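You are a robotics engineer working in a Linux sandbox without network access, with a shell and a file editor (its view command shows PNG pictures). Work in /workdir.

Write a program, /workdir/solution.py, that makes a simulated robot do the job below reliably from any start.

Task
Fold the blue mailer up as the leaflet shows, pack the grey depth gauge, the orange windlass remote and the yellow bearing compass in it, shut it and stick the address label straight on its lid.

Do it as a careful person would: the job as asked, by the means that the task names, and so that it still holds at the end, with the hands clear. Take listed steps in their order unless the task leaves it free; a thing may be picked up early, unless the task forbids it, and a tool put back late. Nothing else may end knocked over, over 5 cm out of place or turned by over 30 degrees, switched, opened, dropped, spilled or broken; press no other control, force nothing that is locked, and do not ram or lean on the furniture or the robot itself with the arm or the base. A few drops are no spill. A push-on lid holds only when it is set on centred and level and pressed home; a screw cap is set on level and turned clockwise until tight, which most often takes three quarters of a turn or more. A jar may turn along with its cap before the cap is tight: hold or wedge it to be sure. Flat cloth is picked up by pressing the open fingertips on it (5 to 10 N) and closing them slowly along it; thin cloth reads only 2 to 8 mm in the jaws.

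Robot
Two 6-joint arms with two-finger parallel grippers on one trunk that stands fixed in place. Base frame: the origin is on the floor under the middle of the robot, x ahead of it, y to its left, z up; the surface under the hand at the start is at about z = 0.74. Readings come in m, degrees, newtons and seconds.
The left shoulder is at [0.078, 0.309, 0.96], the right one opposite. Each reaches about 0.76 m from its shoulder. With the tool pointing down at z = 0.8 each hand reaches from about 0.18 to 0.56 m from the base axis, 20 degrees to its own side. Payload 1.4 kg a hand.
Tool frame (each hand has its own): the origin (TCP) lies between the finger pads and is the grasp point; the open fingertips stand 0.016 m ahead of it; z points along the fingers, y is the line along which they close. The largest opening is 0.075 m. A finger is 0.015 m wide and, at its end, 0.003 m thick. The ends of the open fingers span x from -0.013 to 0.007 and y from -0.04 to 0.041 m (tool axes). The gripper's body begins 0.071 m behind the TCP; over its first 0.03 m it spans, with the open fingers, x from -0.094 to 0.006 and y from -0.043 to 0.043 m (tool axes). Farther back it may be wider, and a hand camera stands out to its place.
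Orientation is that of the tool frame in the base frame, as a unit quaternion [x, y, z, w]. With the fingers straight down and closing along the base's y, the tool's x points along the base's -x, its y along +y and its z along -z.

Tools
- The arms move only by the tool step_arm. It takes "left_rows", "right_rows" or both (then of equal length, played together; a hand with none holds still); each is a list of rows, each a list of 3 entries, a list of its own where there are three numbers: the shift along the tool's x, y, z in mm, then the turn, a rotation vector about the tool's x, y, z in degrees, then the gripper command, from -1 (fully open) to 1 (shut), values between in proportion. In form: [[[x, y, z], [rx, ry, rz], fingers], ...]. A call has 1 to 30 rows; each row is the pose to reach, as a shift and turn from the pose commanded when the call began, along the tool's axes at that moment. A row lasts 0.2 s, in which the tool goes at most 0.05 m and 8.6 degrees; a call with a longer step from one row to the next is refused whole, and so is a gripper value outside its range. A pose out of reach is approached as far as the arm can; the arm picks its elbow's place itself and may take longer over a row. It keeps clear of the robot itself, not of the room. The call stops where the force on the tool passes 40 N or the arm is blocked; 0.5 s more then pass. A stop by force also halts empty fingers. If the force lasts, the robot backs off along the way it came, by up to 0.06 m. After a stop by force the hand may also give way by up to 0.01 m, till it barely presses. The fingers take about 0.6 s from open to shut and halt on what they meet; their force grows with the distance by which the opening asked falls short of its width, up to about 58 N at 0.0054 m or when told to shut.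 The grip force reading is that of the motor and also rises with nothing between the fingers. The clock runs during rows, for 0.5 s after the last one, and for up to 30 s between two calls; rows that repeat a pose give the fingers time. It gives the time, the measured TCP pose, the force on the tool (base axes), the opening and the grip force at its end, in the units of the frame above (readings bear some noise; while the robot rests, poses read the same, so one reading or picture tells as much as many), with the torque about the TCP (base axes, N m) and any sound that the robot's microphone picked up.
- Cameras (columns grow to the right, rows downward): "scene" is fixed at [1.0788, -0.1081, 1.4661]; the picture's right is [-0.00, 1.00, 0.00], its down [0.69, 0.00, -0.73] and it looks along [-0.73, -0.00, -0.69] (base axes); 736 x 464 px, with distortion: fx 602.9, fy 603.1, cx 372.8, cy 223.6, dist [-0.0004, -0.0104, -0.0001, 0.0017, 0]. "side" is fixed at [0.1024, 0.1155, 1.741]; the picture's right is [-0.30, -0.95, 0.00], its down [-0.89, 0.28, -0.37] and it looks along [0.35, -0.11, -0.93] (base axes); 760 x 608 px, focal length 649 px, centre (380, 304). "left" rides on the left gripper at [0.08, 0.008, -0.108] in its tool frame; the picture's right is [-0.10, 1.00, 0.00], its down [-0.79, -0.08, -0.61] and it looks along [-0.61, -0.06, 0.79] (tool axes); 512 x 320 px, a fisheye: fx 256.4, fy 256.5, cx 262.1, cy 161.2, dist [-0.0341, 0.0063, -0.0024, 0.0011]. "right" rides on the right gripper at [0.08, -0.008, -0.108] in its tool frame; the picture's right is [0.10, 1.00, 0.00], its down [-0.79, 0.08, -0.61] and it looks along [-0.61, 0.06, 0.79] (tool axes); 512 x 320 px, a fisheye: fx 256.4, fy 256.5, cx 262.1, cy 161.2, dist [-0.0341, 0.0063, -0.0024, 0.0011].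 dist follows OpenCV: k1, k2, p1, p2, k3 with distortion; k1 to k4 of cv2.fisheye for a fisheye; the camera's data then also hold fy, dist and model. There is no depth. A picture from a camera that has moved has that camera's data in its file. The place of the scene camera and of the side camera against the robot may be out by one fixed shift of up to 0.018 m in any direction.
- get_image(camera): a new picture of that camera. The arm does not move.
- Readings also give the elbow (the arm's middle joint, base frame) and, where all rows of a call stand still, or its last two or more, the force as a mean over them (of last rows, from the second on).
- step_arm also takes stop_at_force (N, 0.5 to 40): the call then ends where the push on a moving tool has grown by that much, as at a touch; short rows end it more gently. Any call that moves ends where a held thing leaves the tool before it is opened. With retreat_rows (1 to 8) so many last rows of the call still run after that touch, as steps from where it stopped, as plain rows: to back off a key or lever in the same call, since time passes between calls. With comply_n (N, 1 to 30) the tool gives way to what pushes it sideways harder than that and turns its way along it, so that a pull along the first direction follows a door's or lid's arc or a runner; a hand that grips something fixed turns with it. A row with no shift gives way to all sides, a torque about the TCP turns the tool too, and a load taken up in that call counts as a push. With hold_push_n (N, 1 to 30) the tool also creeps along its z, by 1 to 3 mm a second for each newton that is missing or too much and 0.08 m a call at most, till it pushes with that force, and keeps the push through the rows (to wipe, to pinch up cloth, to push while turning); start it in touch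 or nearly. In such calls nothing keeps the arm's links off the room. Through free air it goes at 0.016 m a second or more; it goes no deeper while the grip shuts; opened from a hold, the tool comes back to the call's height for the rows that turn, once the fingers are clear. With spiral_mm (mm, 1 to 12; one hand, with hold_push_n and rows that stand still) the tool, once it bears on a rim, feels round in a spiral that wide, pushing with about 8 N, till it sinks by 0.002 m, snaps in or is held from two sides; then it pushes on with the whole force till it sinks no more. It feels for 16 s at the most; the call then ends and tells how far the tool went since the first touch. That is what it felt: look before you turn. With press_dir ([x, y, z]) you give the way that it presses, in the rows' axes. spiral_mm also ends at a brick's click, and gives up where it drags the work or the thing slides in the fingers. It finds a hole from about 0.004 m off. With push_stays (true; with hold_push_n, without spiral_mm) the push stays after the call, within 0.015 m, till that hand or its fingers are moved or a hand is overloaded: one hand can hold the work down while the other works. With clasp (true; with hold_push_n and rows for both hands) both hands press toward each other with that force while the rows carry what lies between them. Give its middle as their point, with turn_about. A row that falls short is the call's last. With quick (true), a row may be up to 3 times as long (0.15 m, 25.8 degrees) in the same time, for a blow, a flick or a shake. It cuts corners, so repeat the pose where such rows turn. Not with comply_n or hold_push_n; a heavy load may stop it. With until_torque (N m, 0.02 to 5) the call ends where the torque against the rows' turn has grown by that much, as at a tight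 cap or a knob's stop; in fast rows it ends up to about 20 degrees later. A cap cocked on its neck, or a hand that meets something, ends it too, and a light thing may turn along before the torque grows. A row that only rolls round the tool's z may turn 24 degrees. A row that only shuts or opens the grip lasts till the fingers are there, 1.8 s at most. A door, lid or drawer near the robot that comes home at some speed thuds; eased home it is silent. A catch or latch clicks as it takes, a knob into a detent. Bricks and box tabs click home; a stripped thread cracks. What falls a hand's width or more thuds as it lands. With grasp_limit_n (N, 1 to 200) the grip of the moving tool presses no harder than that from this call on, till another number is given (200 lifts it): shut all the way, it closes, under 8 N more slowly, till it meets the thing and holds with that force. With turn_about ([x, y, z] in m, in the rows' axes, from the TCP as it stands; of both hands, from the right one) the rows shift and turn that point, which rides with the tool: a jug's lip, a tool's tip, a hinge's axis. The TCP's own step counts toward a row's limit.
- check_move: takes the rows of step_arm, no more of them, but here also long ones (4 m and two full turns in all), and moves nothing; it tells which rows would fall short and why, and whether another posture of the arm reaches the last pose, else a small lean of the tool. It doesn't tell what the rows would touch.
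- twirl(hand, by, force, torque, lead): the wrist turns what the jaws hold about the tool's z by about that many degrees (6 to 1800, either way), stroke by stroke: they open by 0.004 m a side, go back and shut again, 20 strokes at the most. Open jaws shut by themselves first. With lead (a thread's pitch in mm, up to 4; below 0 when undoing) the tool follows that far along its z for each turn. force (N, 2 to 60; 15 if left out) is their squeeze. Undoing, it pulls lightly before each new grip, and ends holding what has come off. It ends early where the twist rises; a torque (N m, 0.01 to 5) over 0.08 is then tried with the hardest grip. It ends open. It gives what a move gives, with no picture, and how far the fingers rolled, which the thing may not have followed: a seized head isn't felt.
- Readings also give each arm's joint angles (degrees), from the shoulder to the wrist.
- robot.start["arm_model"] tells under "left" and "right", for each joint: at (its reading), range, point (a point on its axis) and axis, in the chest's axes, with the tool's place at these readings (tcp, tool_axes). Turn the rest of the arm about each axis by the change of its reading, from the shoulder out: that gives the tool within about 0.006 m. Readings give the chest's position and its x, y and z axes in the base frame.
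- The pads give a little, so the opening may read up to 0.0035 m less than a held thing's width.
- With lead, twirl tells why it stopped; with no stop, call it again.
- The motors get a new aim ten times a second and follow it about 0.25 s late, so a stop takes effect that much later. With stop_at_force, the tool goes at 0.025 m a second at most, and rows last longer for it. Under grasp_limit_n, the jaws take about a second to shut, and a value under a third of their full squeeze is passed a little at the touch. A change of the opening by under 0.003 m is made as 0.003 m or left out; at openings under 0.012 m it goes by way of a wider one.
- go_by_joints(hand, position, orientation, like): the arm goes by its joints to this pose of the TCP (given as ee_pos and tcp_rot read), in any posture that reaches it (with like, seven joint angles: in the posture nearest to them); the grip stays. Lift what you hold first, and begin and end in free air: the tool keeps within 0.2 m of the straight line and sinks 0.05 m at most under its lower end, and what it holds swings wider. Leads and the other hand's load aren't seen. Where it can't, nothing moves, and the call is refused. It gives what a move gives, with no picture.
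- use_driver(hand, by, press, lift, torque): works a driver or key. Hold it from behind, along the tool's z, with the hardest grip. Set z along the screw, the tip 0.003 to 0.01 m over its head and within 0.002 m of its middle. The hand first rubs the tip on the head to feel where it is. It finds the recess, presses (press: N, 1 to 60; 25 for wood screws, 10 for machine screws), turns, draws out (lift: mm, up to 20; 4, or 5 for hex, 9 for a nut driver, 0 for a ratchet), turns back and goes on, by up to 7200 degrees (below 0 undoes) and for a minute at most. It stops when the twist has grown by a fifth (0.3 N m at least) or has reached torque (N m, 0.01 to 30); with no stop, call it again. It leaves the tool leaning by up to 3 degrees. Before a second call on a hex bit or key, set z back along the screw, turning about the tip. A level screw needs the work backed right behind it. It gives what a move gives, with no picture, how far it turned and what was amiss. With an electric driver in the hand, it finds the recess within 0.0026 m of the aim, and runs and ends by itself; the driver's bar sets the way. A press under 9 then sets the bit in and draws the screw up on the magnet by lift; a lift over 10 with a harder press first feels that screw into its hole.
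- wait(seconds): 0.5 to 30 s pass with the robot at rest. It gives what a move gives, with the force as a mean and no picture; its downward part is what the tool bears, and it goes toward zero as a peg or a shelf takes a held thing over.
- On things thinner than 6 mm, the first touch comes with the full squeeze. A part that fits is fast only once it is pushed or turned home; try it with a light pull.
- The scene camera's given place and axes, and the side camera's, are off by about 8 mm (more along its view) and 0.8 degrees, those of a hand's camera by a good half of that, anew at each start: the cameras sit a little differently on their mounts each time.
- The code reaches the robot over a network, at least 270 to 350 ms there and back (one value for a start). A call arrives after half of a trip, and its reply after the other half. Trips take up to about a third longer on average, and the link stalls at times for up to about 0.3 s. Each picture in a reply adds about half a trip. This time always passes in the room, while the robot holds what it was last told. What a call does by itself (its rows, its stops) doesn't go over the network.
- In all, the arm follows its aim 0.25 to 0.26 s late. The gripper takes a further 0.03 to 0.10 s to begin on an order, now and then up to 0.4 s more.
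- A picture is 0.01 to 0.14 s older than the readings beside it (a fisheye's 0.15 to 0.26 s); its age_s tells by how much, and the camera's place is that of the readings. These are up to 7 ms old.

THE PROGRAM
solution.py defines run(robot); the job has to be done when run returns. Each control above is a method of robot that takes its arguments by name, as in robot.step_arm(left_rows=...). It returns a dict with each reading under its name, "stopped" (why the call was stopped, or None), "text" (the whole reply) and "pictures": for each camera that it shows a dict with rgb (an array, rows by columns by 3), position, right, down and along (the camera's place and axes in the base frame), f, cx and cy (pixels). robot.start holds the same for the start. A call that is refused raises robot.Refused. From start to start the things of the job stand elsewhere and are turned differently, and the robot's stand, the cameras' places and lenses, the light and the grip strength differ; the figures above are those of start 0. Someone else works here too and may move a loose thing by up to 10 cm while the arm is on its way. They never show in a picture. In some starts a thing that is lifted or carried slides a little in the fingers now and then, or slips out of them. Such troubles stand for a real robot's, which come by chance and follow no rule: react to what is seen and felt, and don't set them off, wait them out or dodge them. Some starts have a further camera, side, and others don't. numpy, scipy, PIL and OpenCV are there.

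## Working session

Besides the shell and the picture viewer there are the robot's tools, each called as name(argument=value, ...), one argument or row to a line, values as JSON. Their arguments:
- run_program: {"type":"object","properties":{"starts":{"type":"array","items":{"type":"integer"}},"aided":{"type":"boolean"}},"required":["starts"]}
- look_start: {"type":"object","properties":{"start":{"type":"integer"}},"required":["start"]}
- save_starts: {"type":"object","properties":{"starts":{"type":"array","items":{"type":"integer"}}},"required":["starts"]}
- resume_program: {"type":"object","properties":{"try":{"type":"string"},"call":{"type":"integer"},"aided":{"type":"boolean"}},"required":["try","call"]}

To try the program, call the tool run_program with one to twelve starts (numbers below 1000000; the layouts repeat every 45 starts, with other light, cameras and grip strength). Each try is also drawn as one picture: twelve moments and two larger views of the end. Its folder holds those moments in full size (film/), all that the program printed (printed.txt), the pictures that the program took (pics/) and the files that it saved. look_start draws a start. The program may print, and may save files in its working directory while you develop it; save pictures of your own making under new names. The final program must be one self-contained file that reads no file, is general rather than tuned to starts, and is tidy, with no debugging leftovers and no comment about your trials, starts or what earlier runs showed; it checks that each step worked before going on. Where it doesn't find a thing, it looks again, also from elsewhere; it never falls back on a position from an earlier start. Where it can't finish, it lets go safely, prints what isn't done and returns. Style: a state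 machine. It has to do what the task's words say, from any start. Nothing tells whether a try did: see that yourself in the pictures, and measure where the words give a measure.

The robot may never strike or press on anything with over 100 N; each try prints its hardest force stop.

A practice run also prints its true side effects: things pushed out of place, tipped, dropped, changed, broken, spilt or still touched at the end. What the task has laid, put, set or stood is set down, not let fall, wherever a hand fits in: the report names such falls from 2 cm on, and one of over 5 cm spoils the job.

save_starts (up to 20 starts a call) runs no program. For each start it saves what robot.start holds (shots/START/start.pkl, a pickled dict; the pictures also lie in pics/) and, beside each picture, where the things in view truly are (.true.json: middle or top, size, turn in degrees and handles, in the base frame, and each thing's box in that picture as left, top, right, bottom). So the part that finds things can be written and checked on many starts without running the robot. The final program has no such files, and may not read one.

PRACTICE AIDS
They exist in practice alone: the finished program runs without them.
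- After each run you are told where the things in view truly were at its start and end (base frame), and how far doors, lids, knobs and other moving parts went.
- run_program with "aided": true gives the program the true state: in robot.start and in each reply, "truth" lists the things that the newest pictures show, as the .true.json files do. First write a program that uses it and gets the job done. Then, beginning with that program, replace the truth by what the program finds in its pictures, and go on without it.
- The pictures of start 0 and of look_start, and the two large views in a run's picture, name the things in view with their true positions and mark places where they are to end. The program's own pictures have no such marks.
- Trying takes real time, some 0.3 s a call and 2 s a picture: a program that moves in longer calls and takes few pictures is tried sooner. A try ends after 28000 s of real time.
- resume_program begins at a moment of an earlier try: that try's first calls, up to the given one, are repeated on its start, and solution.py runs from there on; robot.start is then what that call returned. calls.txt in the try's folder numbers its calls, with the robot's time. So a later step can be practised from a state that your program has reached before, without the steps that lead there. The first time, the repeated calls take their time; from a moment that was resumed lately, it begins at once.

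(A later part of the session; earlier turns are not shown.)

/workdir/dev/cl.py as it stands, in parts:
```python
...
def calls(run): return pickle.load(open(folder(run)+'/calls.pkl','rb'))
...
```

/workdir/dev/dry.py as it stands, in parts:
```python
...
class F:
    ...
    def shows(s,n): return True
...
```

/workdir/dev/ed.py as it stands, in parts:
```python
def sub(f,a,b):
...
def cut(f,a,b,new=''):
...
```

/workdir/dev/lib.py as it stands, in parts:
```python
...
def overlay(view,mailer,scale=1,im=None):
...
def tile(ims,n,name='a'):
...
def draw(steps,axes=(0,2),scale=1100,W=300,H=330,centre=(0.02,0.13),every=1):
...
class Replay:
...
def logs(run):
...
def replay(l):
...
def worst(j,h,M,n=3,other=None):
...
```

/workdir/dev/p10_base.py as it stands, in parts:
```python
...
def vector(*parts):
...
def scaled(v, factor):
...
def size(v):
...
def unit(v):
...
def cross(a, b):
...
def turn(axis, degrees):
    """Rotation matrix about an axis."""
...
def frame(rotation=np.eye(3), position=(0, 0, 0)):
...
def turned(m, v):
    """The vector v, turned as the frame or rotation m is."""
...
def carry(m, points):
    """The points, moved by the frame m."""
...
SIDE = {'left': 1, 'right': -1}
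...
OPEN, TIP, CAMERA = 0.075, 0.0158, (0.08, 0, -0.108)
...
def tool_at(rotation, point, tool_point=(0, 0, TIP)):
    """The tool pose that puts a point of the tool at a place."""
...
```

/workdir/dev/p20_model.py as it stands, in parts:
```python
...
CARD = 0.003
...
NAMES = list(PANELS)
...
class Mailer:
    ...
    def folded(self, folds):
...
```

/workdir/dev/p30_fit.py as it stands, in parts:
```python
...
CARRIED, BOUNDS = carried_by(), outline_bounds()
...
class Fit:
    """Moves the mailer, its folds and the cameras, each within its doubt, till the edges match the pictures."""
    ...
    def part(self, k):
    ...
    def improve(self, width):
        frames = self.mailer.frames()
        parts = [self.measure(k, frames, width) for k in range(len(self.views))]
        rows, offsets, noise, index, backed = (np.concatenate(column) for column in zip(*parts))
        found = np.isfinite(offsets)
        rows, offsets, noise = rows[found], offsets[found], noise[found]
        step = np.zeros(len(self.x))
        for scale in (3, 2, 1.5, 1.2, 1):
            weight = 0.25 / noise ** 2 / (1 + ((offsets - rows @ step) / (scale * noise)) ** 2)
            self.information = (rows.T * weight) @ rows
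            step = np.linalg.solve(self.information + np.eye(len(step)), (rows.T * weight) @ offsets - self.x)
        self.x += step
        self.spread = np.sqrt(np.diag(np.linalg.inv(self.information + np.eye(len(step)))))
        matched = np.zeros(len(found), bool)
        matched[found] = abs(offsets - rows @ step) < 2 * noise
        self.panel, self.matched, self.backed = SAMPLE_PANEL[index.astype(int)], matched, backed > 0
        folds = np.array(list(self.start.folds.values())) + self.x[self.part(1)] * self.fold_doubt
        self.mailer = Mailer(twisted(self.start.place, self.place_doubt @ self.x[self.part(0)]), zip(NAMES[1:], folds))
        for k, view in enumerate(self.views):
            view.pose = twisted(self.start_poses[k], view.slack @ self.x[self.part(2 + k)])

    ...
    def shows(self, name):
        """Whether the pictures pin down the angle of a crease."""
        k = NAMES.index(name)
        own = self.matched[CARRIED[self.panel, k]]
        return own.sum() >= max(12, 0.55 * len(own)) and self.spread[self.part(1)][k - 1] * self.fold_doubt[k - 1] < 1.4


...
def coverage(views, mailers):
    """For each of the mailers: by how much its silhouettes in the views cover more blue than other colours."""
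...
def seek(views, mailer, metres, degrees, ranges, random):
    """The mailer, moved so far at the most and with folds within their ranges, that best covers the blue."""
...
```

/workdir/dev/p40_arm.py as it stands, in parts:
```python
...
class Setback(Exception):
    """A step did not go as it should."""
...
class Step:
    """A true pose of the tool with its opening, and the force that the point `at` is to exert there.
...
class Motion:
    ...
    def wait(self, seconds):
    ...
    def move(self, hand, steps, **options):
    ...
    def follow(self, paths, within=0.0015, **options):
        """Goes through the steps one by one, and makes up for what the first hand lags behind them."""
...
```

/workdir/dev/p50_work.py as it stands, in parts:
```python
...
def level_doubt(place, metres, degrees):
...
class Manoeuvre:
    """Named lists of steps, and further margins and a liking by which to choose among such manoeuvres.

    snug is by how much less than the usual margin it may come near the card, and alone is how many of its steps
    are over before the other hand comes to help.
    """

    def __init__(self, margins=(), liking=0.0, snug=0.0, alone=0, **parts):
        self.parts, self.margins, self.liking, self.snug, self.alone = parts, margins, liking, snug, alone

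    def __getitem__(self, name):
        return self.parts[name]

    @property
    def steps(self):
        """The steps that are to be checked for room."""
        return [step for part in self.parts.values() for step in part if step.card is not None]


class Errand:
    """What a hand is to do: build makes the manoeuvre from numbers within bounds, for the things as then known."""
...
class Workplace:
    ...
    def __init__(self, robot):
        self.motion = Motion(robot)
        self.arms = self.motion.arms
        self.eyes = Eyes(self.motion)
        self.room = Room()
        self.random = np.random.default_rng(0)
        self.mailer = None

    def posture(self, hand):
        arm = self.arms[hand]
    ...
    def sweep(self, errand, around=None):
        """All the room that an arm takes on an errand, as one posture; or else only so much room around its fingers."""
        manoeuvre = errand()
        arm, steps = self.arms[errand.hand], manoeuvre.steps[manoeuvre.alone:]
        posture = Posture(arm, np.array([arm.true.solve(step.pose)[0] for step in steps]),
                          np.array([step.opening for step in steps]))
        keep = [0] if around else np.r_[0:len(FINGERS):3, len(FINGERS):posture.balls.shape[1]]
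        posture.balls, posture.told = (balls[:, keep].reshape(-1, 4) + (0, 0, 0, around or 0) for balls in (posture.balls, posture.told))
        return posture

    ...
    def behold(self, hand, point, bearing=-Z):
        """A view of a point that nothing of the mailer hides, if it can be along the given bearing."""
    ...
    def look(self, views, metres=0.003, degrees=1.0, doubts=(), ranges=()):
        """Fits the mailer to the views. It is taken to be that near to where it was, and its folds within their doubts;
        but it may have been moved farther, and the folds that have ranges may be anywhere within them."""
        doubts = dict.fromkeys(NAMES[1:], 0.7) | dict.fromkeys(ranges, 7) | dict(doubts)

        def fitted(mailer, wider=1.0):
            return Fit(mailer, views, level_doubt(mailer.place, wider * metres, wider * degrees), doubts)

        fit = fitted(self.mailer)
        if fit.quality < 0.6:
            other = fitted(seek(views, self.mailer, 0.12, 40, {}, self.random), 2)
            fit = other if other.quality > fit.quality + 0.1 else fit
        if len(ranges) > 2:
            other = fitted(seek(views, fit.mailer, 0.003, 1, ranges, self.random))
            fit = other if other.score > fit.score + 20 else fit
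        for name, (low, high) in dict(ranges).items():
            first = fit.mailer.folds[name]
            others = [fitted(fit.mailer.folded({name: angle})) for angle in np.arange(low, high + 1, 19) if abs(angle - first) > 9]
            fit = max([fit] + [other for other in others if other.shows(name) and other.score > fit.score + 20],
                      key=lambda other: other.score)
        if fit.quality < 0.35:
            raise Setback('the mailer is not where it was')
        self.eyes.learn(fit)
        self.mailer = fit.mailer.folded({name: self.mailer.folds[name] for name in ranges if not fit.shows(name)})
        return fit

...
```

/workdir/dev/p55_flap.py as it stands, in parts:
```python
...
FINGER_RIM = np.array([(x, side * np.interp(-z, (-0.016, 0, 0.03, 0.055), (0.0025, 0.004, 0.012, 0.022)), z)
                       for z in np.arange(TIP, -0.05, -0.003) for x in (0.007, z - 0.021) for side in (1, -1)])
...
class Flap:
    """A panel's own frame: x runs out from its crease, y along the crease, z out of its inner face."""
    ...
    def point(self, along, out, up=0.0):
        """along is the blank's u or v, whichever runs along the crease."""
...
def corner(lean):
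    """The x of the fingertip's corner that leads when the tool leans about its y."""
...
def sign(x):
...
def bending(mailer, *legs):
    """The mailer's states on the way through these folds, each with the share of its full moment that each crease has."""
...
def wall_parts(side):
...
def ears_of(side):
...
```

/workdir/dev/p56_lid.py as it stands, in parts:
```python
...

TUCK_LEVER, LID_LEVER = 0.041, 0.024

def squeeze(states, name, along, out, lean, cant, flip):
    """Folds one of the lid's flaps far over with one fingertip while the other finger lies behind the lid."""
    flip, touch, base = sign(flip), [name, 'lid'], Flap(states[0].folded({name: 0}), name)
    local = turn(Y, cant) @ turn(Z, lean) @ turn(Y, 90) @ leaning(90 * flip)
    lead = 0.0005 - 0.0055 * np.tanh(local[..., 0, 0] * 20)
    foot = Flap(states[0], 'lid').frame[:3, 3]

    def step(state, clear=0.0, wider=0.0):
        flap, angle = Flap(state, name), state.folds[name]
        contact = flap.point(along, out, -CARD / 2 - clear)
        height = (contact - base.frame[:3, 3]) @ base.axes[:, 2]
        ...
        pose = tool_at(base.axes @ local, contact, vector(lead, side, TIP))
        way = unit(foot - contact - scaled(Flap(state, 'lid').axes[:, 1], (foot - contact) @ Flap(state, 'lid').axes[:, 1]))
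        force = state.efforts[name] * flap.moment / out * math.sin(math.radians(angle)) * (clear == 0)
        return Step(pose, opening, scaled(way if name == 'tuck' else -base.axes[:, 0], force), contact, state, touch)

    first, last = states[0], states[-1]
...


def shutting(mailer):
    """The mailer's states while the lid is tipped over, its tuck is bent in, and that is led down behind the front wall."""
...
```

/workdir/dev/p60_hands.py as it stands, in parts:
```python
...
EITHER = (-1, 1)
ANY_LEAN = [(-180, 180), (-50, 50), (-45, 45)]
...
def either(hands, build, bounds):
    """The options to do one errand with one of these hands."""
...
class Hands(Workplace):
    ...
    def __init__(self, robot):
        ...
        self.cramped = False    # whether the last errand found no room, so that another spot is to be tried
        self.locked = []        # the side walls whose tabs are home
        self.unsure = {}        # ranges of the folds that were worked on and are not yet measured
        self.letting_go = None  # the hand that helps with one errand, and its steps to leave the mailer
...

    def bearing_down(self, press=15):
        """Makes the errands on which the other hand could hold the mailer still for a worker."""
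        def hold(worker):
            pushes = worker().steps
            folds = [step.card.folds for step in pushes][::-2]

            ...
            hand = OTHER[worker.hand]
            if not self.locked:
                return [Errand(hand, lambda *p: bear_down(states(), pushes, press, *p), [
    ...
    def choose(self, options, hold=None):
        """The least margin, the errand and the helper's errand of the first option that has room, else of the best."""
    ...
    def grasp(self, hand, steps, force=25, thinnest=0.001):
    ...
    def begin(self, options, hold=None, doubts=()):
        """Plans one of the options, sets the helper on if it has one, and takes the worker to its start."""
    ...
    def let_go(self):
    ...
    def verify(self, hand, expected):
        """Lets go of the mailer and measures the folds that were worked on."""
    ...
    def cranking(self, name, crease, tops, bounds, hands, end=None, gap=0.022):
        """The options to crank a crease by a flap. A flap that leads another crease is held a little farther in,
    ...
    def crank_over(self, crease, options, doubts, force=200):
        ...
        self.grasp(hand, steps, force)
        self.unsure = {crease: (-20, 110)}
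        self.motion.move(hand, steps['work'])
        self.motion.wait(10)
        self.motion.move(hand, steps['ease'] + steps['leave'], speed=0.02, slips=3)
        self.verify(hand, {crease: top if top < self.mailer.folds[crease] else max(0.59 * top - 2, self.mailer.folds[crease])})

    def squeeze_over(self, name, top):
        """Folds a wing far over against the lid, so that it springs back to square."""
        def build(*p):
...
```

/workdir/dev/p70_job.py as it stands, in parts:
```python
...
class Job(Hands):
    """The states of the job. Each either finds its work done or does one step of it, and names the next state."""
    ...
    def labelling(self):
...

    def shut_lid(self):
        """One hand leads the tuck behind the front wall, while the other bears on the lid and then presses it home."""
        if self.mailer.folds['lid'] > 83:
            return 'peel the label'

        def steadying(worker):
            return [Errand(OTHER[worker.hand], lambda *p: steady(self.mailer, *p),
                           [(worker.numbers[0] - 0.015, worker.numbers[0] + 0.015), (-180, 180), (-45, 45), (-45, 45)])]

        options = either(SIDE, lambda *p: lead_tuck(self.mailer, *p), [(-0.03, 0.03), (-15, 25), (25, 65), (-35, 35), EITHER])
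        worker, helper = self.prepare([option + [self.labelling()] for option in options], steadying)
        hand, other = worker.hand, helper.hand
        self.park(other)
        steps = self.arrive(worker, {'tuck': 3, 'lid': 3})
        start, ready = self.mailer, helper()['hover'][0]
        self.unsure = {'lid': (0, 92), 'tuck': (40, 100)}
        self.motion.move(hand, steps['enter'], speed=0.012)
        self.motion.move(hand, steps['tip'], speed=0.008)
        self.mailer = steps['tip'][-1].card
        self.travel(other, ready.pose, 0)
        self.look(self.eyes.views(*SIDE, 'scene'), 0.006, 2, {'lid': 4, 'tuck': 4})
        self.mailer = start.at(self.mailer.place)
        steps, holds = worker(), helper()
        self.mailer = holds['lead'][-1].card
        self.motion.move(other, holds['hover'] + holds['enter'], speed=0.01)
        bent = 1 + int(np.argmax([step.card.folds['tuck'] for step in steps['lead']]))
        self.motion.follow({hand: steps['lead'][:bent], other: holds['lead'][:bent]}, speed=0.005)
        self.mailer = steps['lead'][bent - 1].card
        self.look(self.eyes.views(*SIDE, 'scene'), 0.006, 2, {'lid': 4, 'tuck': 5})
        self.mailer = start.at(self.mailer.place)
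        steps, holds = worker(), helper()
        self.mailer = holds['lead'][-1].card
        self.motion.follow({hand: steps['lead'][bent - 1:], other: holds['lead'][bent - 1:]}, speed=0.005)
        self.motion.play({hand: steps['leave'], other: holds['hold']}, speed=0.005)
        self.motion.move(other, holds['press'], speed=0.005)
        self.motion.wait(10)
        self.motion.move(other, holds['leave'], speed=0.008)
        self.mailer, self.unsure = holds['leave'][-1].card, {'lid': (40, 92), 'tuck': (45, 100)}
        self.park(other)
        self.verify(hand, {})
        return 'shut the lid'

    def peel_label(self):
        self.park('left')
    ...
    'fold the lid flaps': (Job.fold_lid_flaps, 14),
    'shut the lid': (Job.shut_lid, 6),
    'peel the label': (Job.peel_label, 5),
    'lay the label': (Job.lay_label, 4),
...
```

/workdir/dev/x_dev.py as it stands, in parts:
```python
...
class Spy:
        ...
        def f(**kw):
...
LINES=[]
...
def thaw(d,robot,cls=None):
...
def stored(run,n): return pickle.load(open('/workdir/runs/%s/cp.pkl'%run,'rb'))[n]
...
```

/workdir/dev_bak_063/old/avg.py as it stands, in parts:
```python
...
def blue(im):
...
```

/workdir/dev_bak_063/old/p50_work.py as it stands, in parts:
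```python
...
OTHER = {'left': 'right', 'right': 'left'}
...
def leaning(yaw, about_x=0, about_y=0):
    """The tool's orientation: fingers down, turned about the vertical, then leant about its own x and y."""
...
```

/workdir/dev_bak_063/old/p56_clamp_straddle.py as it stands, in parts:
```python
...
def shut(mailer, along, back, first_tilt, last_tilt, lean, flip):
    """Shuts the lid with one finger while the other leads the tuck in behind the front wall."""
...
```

View /workdir/runs/065_start5/film.png

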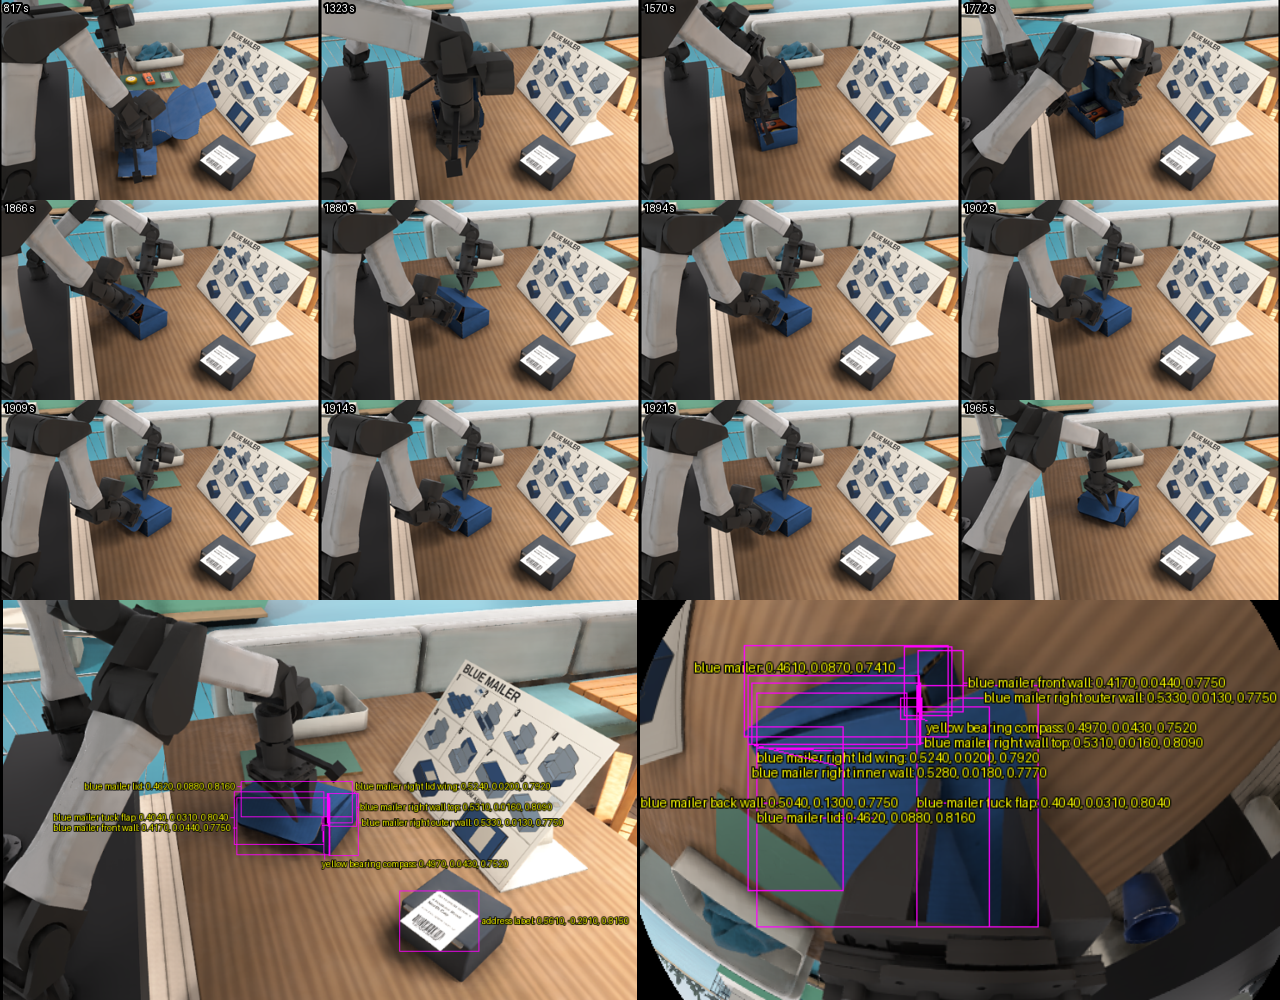

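```bash
cd /workdir/dev; export OMP_NUM_THREADS=1 OPENBLAS_NUM_THREADS=1; python3 cl.py 065 925 1000 "lid,tuck" | cut -c1-140 | sed 's/\[[0-9]\{4\}\]//'; python3 - <<'EOF'
from cl import *
for c in calls('065'):
    if c['n'] in(660,661,662,663,664,665,666,667,668,669,670,671,672,673,674,690,691,692,693,694,695,696,717,718,719,720,721,722): print(c['n'],c['arms']['left']['force'].round(1)[2],end='; ')
EOF
```

```text
925 settle r1 lag[-1,-1,-3] op0 F[4,1,1]
926 settle r1 lag[-1,-1,-3] op0 F[1,0,0]
929 arrive r1 lag[-2,0,2] op0 F[2,0,2]
930 settle r1 lag[0,-1,0] op0 F[-1,0,0]
931 shut_lid r2 lag[0,0,0] op0 F[4,1,1] | lid=1 tuck=46 @401,49,741 y-68
933 shut_lid r22 lag[3,0,2] op0 F[0,1,1] | lid=47 tuck=63 @401,49,741 y-68
935 travel l26 lag[0,0,1] op0 F[-2,2,0]
936 settle l1 lag[1,-1,-1] op0 F[2,-1,0]
937 settle l1 lag[-2,1,-1] op0 F[3,-1,0]
938 settle l1 lag[1,0,0] op0 F[1,-1,0]
942 shut_lid l3 lag[2,0,0] op0 F[2,-1,0] | lid=48 tuck=62 @401,49,741 y-68
944 follow l3 lag[0,0,1] op0 F[1,0,0] r3 lag[-4,0,-4] op0 F[-2,0,2] | lid=53 tuck=67 @401,49,741 y-68
946 follow l1 lag[0,0,1] op0 F[0,0,1] r1 lag[-3,0,-4] op0 F[-4,-1,4] | lid=53 tuck=67 @402,49,741 y-68
948 follow l1 lag[0,0,1] op0 F[1,0,0] r1 lag[-1,-1,-3] op0 F[-2,-1,1] | lid=52 tuck=67 @402,49,741 y-68
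950 follow l2 lag[1,-1,1] op0 F[1,1,0] r2 lag[2,0,2] op0 F[-2,0,3] | lid=52 tuck=71 @408,52,741 y-68
952 follow l1 lag[1,-1,1] op0 F[1,1,0] r1 lag[3,-2,2] op0 F[-3,0,2] | lid=52 tuck=71 @408,52,741 y-68
954 follow l1 lag[1,-1,1] op0 F[0,-1,0] r1 lag[3,-2,2] op0 F[-3,1,1] | lid=53 tuck=71 @408,52,741 y-68
956 follow l3 lag[0,0,1] op0 F[2,0,0] r3 lag[-1,-1,-1] op0 F[-1,0,2] | lid=57 tuck=74 @411,54,741 y-68
958 follow l1 lag[0,0,1] op0 F[0,0,1] r1 lag[0,-1,-2] op0 F[-3,-1,2] | lid=57 tuck=74 @412,54,741 y-68
960 follow l1 lag[-1,0,1] op0 F[0,1,0] r1 lag[0,0,-2] op0 F[-2,-1,2] | lid=57 tuck=74 @412,54,741 y-68
962 follow l2 lag[-2,1,0] op0 F[2,-1,4] r2 lag[-3,-1,-5] op0 F[-4,-1,2] | lid=60 tuck=84 @412,54,741 y-68
964 follow l1 lag[-2,1,-1] op0 F[4,-1,4] r1 lag[-2,-1,-4] op0 F[-5,-1,0] | lid=60 tuck=86 @412,54,741 y-68
966 follow l1 lag[-2,1,0] op0 F[5,0,5] r1 lag[-2,-1,-4] op0 F[-5,-2,-1] | lid=59 tuck=86 @412,54,741 y-68
968 follow l2 lag[-2,1,-1] op0 F[6,0,7] r2 lag[-2,-1,-2] op0 F[-6,0,0] | lid=58 tuck=96 @412,54,741 y-68
970 follow l1 lag[-3,1,-2] op0 F[5,0,4] r1 lag[3,6,12] op0 F[-7,-1,3] | lid=64 tuck=82 @413,55,741 y-68
972 follow l1 lag[-3,2,-3] op0 F[4,-1,3] r1 lag[2,6,9] op0 F[-6,0,3] | lid=65 tuck=78 @414,56,741 y-68
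977 follow l4 lag[-9,3,-8] op0 F[1,0,5] r4 lag[-9,3,-9] op0 F[-6,1,0] | lid=75 tuck=70 @422,60,741 y-65
979 follow l1 lag[-9,3,-8] op0 F[3,-1,6] r1 lag[-8,2,-9] op0 F[-7,1,0] | lid=75 tuck=70 @423,60,741 y-65
981 follow l1 lag[-9,3,-8] op0 F[3,0,6] r1 lag[-7,2,-8] op0 F[-6,1,0] | lid=75 tuck=69 @423,60,742 y-65
983 follow l2 lag[-6,4,-7] op0 F[4,0,5] r2 lag[-1,0,1] op0 F[-7,-1,2] | lid=76 tuck=65 @425,60,741 y-64
985 follow l1 lag[-5,4,-7] op0 F[4,0,5] r1 lag[0,-1,0] op0 F[-7,1,2] | lid=77 tuck=62 @426,60,741 y-64
987 follow l2 lag[-11,6,-12] op0 F[2,0,5] r2 lag[26,-13,29] op0 F[-1,0,1] | lid=86 tuck=52 @421,60,741 y-63
989 follow l1 lag[-11,6,-12] op0 F[3,-2,5] r1 lag[17,-4,16] op0 F[0,0,-1] | lid=86 tuck=52 @421,60,741 y-63
991 follow l1 lag[-11,6,-12] op0 F[3,0,6] r1 lag[6,-1,5] op0 F[0,0,1] | lid=86 tuck=52 @421,60,741 y-63
993 follow l1 lag[-10,7,-12] op0 F[2,1,9] r1 lag[6,-1,8] op0 F[1,1,1] | lid=86 tuck=49 @421,60,741 y-63
995 follow l1 lag[-10,7,-11] op0 F[3,-1,7] r1 lag[3,1,4] op0 F[0,0,-1] | lid=86 tuck=49 @421,60,741 y-63
997 follow l1 lag[-10,7,-11] op0 F[4,0,7] r1 lag[2,2,3] op0 F[0,0,1] | lid=86 tuck=49 @421,60,741 y-63
999 follow l1 lag[-9,7,-11] op0 F[3,-1,10] r1 lag[4,2,8] op0 F[1,0,0] | lid=86 tuck=48 @421,60,741 y-63
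660 0.1; 661 0.5; 662 1.0; 663 0.0; 664 0.1; 665 0.3; 666 -1.2; 667 0.5; 668 -0.5; 669 -1.0; 670 -1.7; 673 -0.3; 674 4.0; 690 0.8; 691 -0.1; 692 -1.2; 693 1.1; 694 -1.6; 695 -0.5; 696 0.4; 717 0.2; 718 1.3; 719 -2.0; 720 0.2; 721 -0.6; 722 -0.5; 
```

```bash
cd /workdir/dev; export OMP_NUM_THREADS=1 OPENBLAS_NUM_THREADS=1; cat > t46.py <<'EOF'
from lib import *
import sys
L={l['n']:l for l in logs(sys.argv[1]) if 'cam' in l}; ns=eval(sys.argv[2]); name=sys.argv[3]; angles=eval(sys.argv[4])
j=replay(L[ns[0]])[0]; V=[replay(L[n])[1] for n in ns]; ims=[]
for a in angles:
    m=j.mailer.folded({name:a}); f=Fit(m,V,level_doubt(m.place,.005,2),dict.fromkeys(NAMES[1:],.7)|{name:7})
    k=NAMES.index(name); own=CARRIED[f.panel,k]
    print(a,'->%.0f'%f.mailer.folds[name],'score',f.score,'own',own.sum(),f.matched[own].sum(),'backed',f.backed[own].sum(),f.shows(name),'cover %.0f'%(1e6*coverage(f.views,[f.mailer])[0]))
    ims+=[overlay(v,f.mailer)[:320,:512] if v.camera in SIDE else overlay(v,f.mailer)[:320,200:712] for v in f.views]
tile(ims,len(V))
EOF
python3 t46.py 065 "[890,891]" tuck "[45,83]"
```

```text
pics 130 log 129
45 ->49 score 123.0 own 104 57 backed 54 False cover 26620
83 ->83 score 175.5 own 146 72 backed 49 False cover 25932
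```

View /workdir/v/a.png

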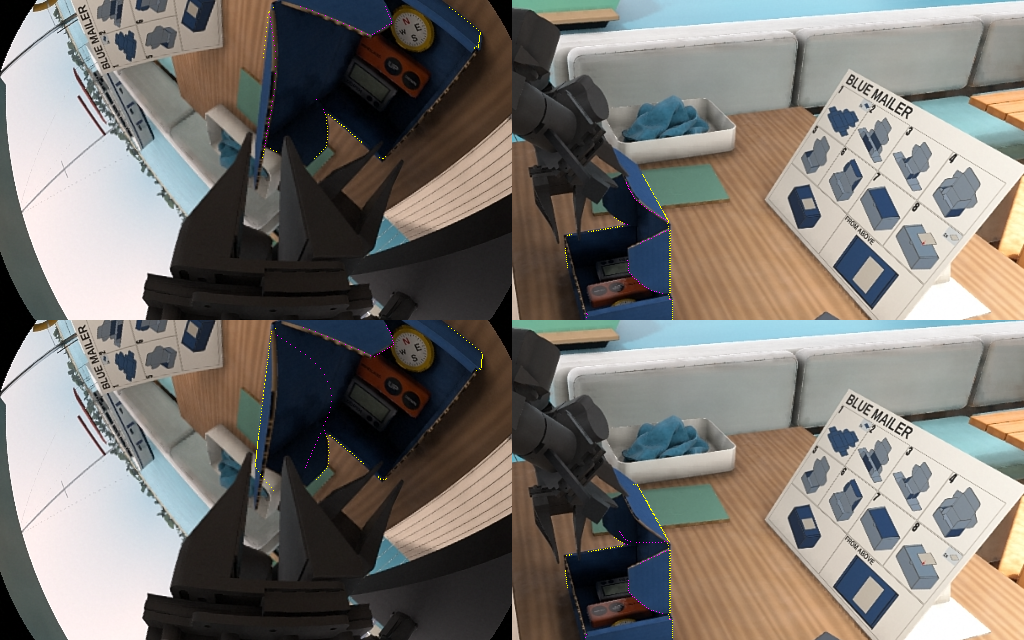

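```bash
cd /workdir/dev; export OMP_NUM_THREADS=1 OPENBLAS_NUM_THREADS=1; python3 - <<'EOF'
from ed import *
f='p30_fit.py'
sub(f,"""        found = np.isfinite(offsets)
        rows, offsets""","""        found = np.isfinite(offsets)
        self.telling = abs(rows[:, self.part(1)]) > 0.08 * self.fold_doubt
        rows, offsets""")
sub(f,"""        k = NAMES.index(name)
        own = self.matched[CARRIED[self.panel, k]]
        return own.sum() >= max(12, 0.55 * len(own)) and self.spread[self.part(1)][k - 1] * self.fold_doubt[k - 1] < 1.4
""","""        k = NAMES.index(name) - 1
        own = self.matched[self.telling[:, k]]
        return own.sum() >= max(12, 0.55 * len(own)) and self.spread[self.part(1)][k] * self.fold_doubt[k] < 1.4
""")
f='p50_work.py'
sub(f,"        self.mailer = None\n","        self.mailer = None\n        self.locked = []  # the side walls whose tabs are home\n")
sub(f,"""        doubts = dict.fromkeys(NAMES[1:], 0.7) | dict.fromkeys(ranges, 7) | dict(doubts)
""","""        fast = [name for side in self.locked for name in wall_parts(side) + ears_of(side) + ['front', 'back']]
        doubts = dict.fromkeys(NAMES[1:], 0.7) | dict.fromkeys(fast, 0.0) | dict.fromkeys(ranges, 7) | dict(doubts)
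""")
cut(f,"        if len(ranges) > 2:","        if fit.quality < 0.35:\n            raise Setback('the mailer is not",'''        def better(other):
            """Whether another fit matches clearly more edges and covers no less of the blue."""
            return other.score > fit.score + 20 and np.diff(coverage(views, [fit.mailer, other.mailer]))[0] > -0.0002

        if len(ranges) > 1 and not all(fit.shows(name) for name in ranges):
            other = fitted(seek(views, fit.mailer, 0.003, 1, ranges, self.random))
            fit = other if better(other) else fit
        for name, (low, high) in dict(ranges).items():
            for angle in np.linspace(low + 4, high - 4, 2 + int((high - low) / 22)):
                if abs(angle - fit.mailer.folds[name]) > 9:
                    other = fitted(fit.mailer.folded({name: angle}))
                    if other.shows(name) and low - 5 < other.mailer.folds[name] < high + 5 and better(other):
                        fit = other
''')
sub(f,"            fit = other if other.quality > fit.quality + 0.1 else fit\n        def better","            fit = other if other.quality > fit.quality + 0.1 else fit\n\n        def better")
f='p56_lid.py'
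sub(f,"TUCK_LEVER, LID_LEVER = 0.041, 0.024","TUCK_LEVER = 0.044")
sub(f,'''"""Folds one of the lid's flaps far over''','''"""Folds a wing far over''')
sub(f,"    foot = Flap(states[0], 'lid').frame[:3, 3]\n","")
cut(f,"        way = unit(foot - contact","        force = state.efforts")
sub(f,"scaled(way if name == 'tuck' else -base.axes[:, 0], force)","scaled(-base.axes[:, 0], force)")
cut(f,"def shutting(mailer)",None,'''def shut(mailer, along, reach, first_tilt, lean, flip):
    """One fingertip on the tuck tips the lid over. With the other one on the lid, reach from its front, it then bends
    the tuck in and leads it behind the front wall, and that other one presses the lid home."""
    flip, rest, start, touch = sign(flip), mailer.folds['tuck'], mailer.folds['lid'], ['tuck', 'lid']
    over = max(50, start + 1)
    states = bending(mailer, {'lid': max(20, start + 0.5), 'tuck': rest + 9}, {'lid': over, 'tuck': rest + 15},
                     *({'lid': over + k, 'tuck': max(angle, rest + 16)} for k, angle in enumerate((76, 88, 98, 107, 115), 1)),
                     {'lid': 59}, {'lid': 63, 'tuck': 114}, {'lid': 67, 'tuck': 111})
    count = sum(state.folds['tuck'] < rest + 15.5 for state in states)

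    def tips(state, clear=0.0):
        lid = Flap(state, 'lid')
        return Flap(state, 'tuck').point(along, TUCK_LEVER, -CARD / 2 - clear), lid.point(along, lid.length - reach, -CARD / 2 - clear)

    def jaws(state):
        chord = np.subtract(*tips(state)) @ mailer.place[:3, :3]
        return np.degrees(np.arctan2(-chord[..., 2], -chord[..., 0])), size(chord)

    def held(tilt, opening, point, finger):
        rotation = mailer.place[:3, :3] @ turn(Y, -tilt) @ leaning(90 * flip, 0, lean)
        return tool_at(rotation, point, vector(corner(lean), finger * flip * (opening / 2 + 0.0005), TIP))

    def tipping(state, clear=0.0):
        share, (tilt, opening) = (state.folds['lid'] - start) / (over - start), jaws(states[count - 1])
        contact, opening = tips(state, clear + 0.002 * (1 - share))[0], 0.02 + share * (opening - 0.02)
        force = 2.0 * (clear == 0) * Flap(state, 'tuck').axes[:, 2]
        return Step(held(first_tilt + share * (tilt - 3 - first_tilt), opening, contact, 1), opening, force, contact, state, touch)

    def leading(state):
        (front, rear), (tilt, opening), lid, tuck = tips(state), jaws(state), Flap(state, 'lid'), Flap(state, 'tuck')
        bend = 0.9 * state.efforts['tuck'] * tuck.moment / TUCK_LEVER * tuck.axes[:, 2]
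        closing = cross(front - lid.point(along, 0), bend) @ -lid.axes[:, 1]
        bear = scaled(lid.axes[:, 2], np.maximum(state.efforts['lid'] * lid.moment - closing, 0) / (lid.length - reach))
        return Step(held(tilt, opening, front, 1), opening, bend + bear, front, state, touch, opening - 0.0005, cross(rear - front, bear))

    def pressing(angle, tilt, opening, force, clear=0.0):
        state = mailer.folded({'lid': angle, 'tuck': 176 - 0.95 * angle})
        contact = tips(state, clear)[1]
        return Step(held(tilt, opening, contact, -1), opening, force * Flap(state, 'lid').axes[:, 2], contact, state, touch)

    tilt, opening = jaws(states[-1])
    return Manoeuvre(
        liking=-(lean / 60) ** 2 - (along / 0.05) ** 2 - (first_tilt / 60) ** 2 - ((reach - 0.035) / 0.03) ** 2, snug=0.3,
        hover=[tipping(mailer, 0.02)], enter=[tipping(mailer, 0.004)], tip=[tipping(state) for state in states[:count]],
        lead=[leading(state) for state in states[count:]],
        press=[pressing(68, tilt - 8, opening + 0.008, 3), pressing(70, 18, 0.066, 3), pressing(80, 10, 0.07, 4), pressing(91, 4, 0.07, 5)],
        leave=[pressing(90, 4, 0.07, 0, clear) for clear in (0.003, 0.035)])


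def backstop(states, along, *angles):
    """Stands the shut fingers on the table behind the back wall, so that the mailer cannot be pushed away."""
    rotation = leaning(*angles)
    rim = (FINGER_RIM - (0, 0, TIP)) @ np.swapaxes(rotation, -1, -2)
    rise = -rim[..., 2].min(-1)
    ahead = np.where(rim[..., 2] + rise[..., None] < 0.072, -rim[..., 0], -1).max(-1)

    def step(back=0.001, up=0.0, force=0.0, card=None):
        pose = states[0].place @ tool_at(rotation, vector(0.063 + ahead + back, along, rise + up))
        return Step(pose, 0, -force * Z, card=card, touch=['back'])

    return Manoeuvre(
        margins=[(0.022 - ahead) / 0.012], liking=rotation[..., 2, 2] * -0.5 - 20 * ahead,
        hover=[step(0.012, 0.025, card=states[0])], enter=[step(0.004, 0.004), step()], shut=[],
        work=[step(force=12, card=state) for state in states], leave=[step(), step(0.012, 0.03, card=states[-1])])
''')
f='p50_work.py'
sub(f,'''    snug is by how much less than the usual margin it may come near the card, and alone is how many of its steps
    are over before the other hand comes to help.
''','''    snug is by how much less than the usual margin it may come near the card.
''')
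sub(f,"snug=0.0, alone=0, **parts","snug=0.0, **parts")
sub(f,"self.parts, self.margins, self.liking, self.snug, self.alone = parts, margins, liking, snug, alone","self.parts, self.margins, self.liking, self.snug = parts, margins, liking, snug")
sub(f,"""        manoeuvre = errand()
        arm, steps = self.arms[errand.hand], manoeuvre.steps[manoeuvre.alone:]
""","""        arm, steps = self.arms[errand.hand], errand().steps
""")
f='p60_hands.py'
sub(f,"        self.locked = []        # the side walls whose tabs are home\n","")
sub(f,"""    def bearing_down(self, press=15):""","""    def states_of(self, worker):
        \"\"\"A function that gives the states through which a worker takes the mailer, wherever that then lies.\"\"\"
        folds = [step.card.folds for step in worker().steps][::-2]
        return lambda: [self.mailer] + [self.mailer.folded(state) for state in folds[::-1]]

    def bearing_down(self, press=15):""")
cut(f,"            pushes = worker().steps\n","            if not self.locked:","            pushes, states, hand = worker().steps, self.states_of(worker), OTHER[worker.hand]\n")
sub(f,"        self.unsure = {crease: (-20, 110)}\n","        rest = self.mailer.folds[crease]\n        self.unsure = {crease: (min(rest, top) - 10, max(rest, 0.6 * top) + 6)}\n")
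sub(f,"{crease: top if top < self.mailer.folds[crease] else max(0.59 * top - 2, self.mailer.folds[crease])}","{crease: top if top < rest else max(0.59 * top - (7 if crease == 'back' else 2), rest)}")
f='p70_job.py'
cut(f,"    def shut_lid(self)","    def peel_label",'''    def shut_lid(self):
        """One hand stands behind the mailer while the other one shuts it."""
        lid, tuck = self.mailer.folds['lid'], self.mailer.folds['tuck']
        if lid > 84 and tuck > 80:
            return 'peel the label'
        if lid > 56 and lid + tuck < 165:
            return 'open the lid'

        def backing(worker):
            states, along = self.states_of(worker), worker.numbers[0]
            return [Errand(OTHER[worker.hand], lambda *p: backstop(states(), *p), [(along - 0.012, along + 0.012)] + ANY_LEAN)]

        def shutting(*p):
            return shut(self.mailer if lid < 56 else self.mailer.folded({'lid': 50, 'tuck': 60}), *p)

        options = either(SIDE, shutting, [(-0.03, 0.03), (0.022, 0.04), (-15, 20), (-40, 40), EITHER])
        worker, steps = self.begin([option + [self.labelling()] for option in options], backing, {'tuck': 2, 'lid': 3})
        hand, self.unsure = worker.hand, {'lid': (0, 92), 'tuck': (40, 110)}
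        self.motion.move(hand, steps['enter'], speed=0.012, grasp_limit_n=200)
        self.motion.move(hand, steps['tip'], speed=0.008)
        self.mailer = steps['tip'][-1].card
        self.motion.follow({hand: steps['lead']}, 0.003, speed=0.005, slips=3)
        self.mailer = self.mailer.folded({'lid': 88, 'tuck': 92})
        self.motion.move(hand, steps['press'], speed=0.006, rate=3, slips=3)
        self.motion.wait(10)
        self.motion.move(hand, steps['leave'], speed=0.01)
        self.let_go()
        self.check_lid()
        return 'shut the lid'

    def check_lid(self):
        """Looks at the mailer's front from both sides, where a tuck that has missed its place would stand out."""
        front = carry(self.mailer.place, (-0.07, 0, 0.05))
        views = [self.behold(hand, front, turned(self.mailer.place, unit(-SIDE[hand] * Y - 0.8 * Z))) for hand in SIDE]
        guesses = [self.mailer.folded({'lid': lid, 'tuck': tuck}) for lid in range(50, 91, 4) for tuck in (45, 55, 65, 176 - 0.95 * lid)]
        self.mailer = guesses[coverage(self.look(views, 0.005, 2).views, guesses).argmax()]
        self.look(views, doubts={'lid': 4, 'tuck': 5 * (self.mailer.folds['tuck'] < 70)})
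        self.unsure = {}

    def open_lid(self):
        """Lifts a lid that has come down with its tuck outside."""
        options = self.cranking('tuck', 'lid', [40], [(-0.08, 0.08), (0.012, 0.05), (-130, 130), EITHER], SIDE, 40, 0.018)
        worker, steps = self.begin(options, doubts={'lid': 3, 'tuck': 3})
        self.grasp(worker.hand, steps)
        self.unsure = {'lid': (30, 92)}
        self.motion.move(worker.hand, steps['work'] + steps['leave'], speed=0.01, slips=3)
        self.verify(worker.hand, {'lid': 40})
        return 'shut the lid'

''')
sub(f,"    'peel the label':","    'open the lid': (Job.open_lid, 3),\n    'peel the label':")
sub(f,"    'shut the lid': (Job.shut_lid, 6),","    'shut the lid': (Job.shut_lid, 10),")
EOF
cat > t47.py <<'EOF'
from lib import *
state,d=stored('065_start5',891); j=thaw(d,Replay({})); j.mailer=j.mailer.folded({'tuck':45,'left outer':90})
def backing(worker):
    states, along = j.states_of(worker), worker.numbers[0]
    return [Errand(OTHER[worker.hand], lambda *p: backstop(states(), *p), [(along - 0.012, along + 0.012)] + ANY_LEAN)]
for h in SIDE:
    m,w,b=j.choose(either([h],lambda *p:shut(j.mailer,*p),[(-0.03, 0.03), (0.022, 0.04), (-15, 20), (-40, 40), EITHER]),backing); print(LINES[-1])
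    worst(j,h,w(),2,j.sweep(b))
tile(draw(w().steps[1:-1]+b()['work'][-1:],(0,2),1000,210,260,(0,.12)),6)
j.mailer=j.mailer.folded({'lid':78,'tuck':55})
j.choose(j.cranking('tuck', 'lid', [40], [(-0.08, 0.08), (0.012, 0.05), (-130, 130), EITHER], SIDE, 40, 0.018)); print(LINES[-1])
EOF
python3 t47.py
```

```text
  choose 1.0 l [0.001, 0.035, 14.841, -11.291, -0.187]  help 1.0 [-0.01, 44.79, -50.0, -18.5] 3s
    1.01 tip 2 [2.0, 10.8, 1.0, 1.9, 11.7, 2.0] [-45.0, 39.0, -16.0, 67.0, -16.0, 45.0]
    1.46 hover 0 [1.5, 13.7, 2.6, 1.9, 11.7, 2.0] [-44.0, 37.0, -35.0, 71.0, 1.0, 48.0]
  choose 1.0 r [-0.001, 0.035, 13.787, -12.987, 0.72]  help 1.0 [0.01, -19.74, 45.98, -1.81] 3s
    0.97 tip 2 [2.7, 10.8, 1.0, 1.9, 11.6, 2.0] [46.0, 38.0, -14.0, 64.0, 16.0, -41.0]
    1.74 lead 0 [4.2, 10.4, 1.7, 1.9, 11.6, 2.0] [51.0, 29.0, 0.0, 49.0, 6.0, -38.0]
  choose -0.0 r [-0.078, 0.031, -98.911, -1.0] [ 0.1  2.   2.   1.9  0.  -0.   0.4  2.3] 1s
```

View /workdir/v/a.png

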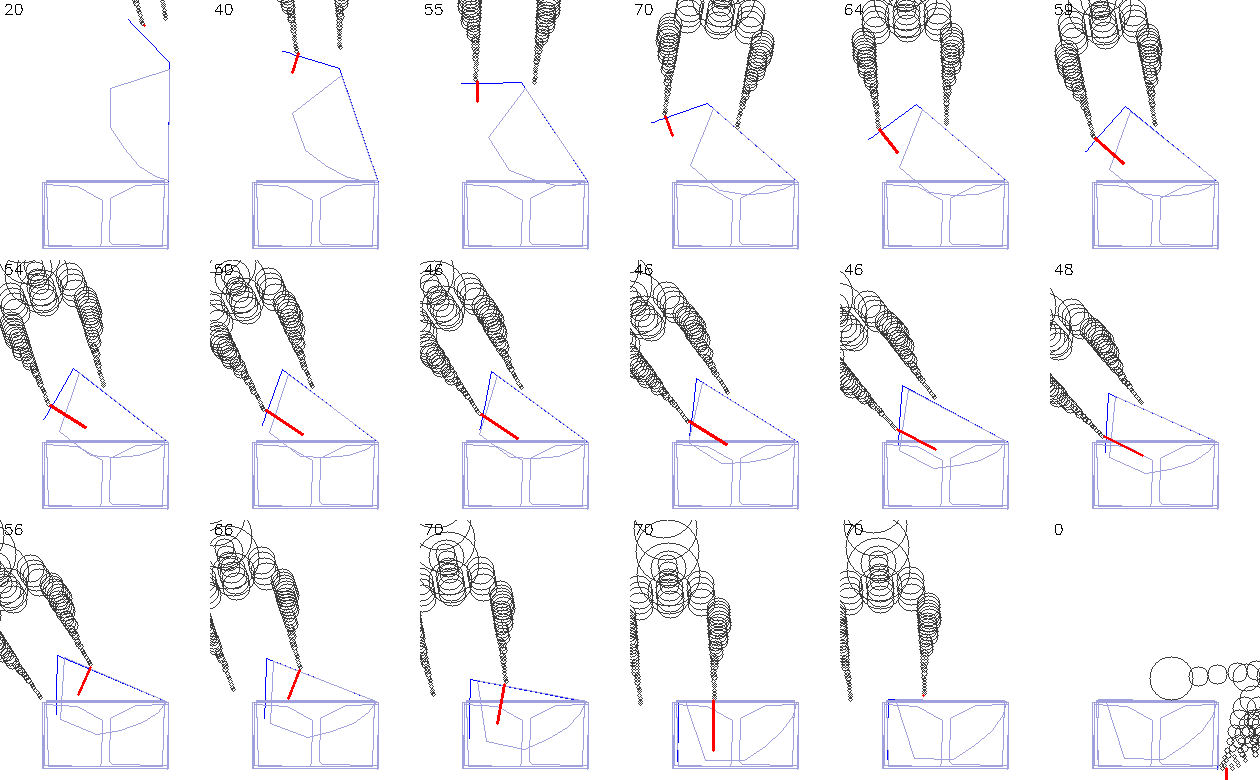

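```bash
cd /workdir/dev; ls; wc -l p*.py x_dev.py; cat rs.sh mk.sh; cat e40.py
```

```text
cl.py
dry
dry.py
dry_all.txt
e40.py
e41.py
ed.py
hyp.pkl
last.py
lay.py
lib.py
mk.sh
mont.py
old
old2
p10_base.py
p15_body.py
p20_model.py
p25_view.py
p30_fit.py
p40_arm.py
p42_room.py
p44_things.py
p45_eyes.py
p50_work.py
p55_flap.py
p56_lid.py
p57_pack.py
p58_label.py
p60_hands.py
p70_job.py
pk.py
pr.sh
prof.out
prof.py
rs.sh
sec.py
syn.py
t36.py
t37.py
t38.py
t39.py
t40.py
t41.py
t42.py
t43.py
t44.py
t45.py
t46.py
t47.py
t_cal.py
things.pkl
tr.sh
util.py
wet.py
x_dev.py
zoom.py
   185 p10_base.py
    58 p15_body.py
    82 p20_model.py
    99 p25_view.py
   229 p30_fit.py
   226 p40_arm.py
   152 p42_room.py
    99 p44_things.py
   116 p45_eyes.py
   252 p50_work.py
   309 p55_flap.py
    95 p56_lid.py
    73 p57_pack.py
    58 p58_label.py
   423 p60_hands.py
   400 p70_job.py
    18 pk.py
     5 prof.py
   123 x_dev.py
  3002 total
#!/bin/bash
# rs.sh run call state until [patience]
printf "\n\ndef run(robot): drive(robot,resume=('%s',%s),state=%s,until='%s',patience=%s)\n" "$1" "$2" "$3" "$4" "${5:-2}" > e41.py; ./mk.sh x_dev.py e41.py
#!/bin/bash
cd /workdir/dev; cat p[0-9][0-9]_*.py "$@" > ../solution.py; python3 -m py_compile ../solution.py; date


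def run(robot): drive(robot,patience=4)
```

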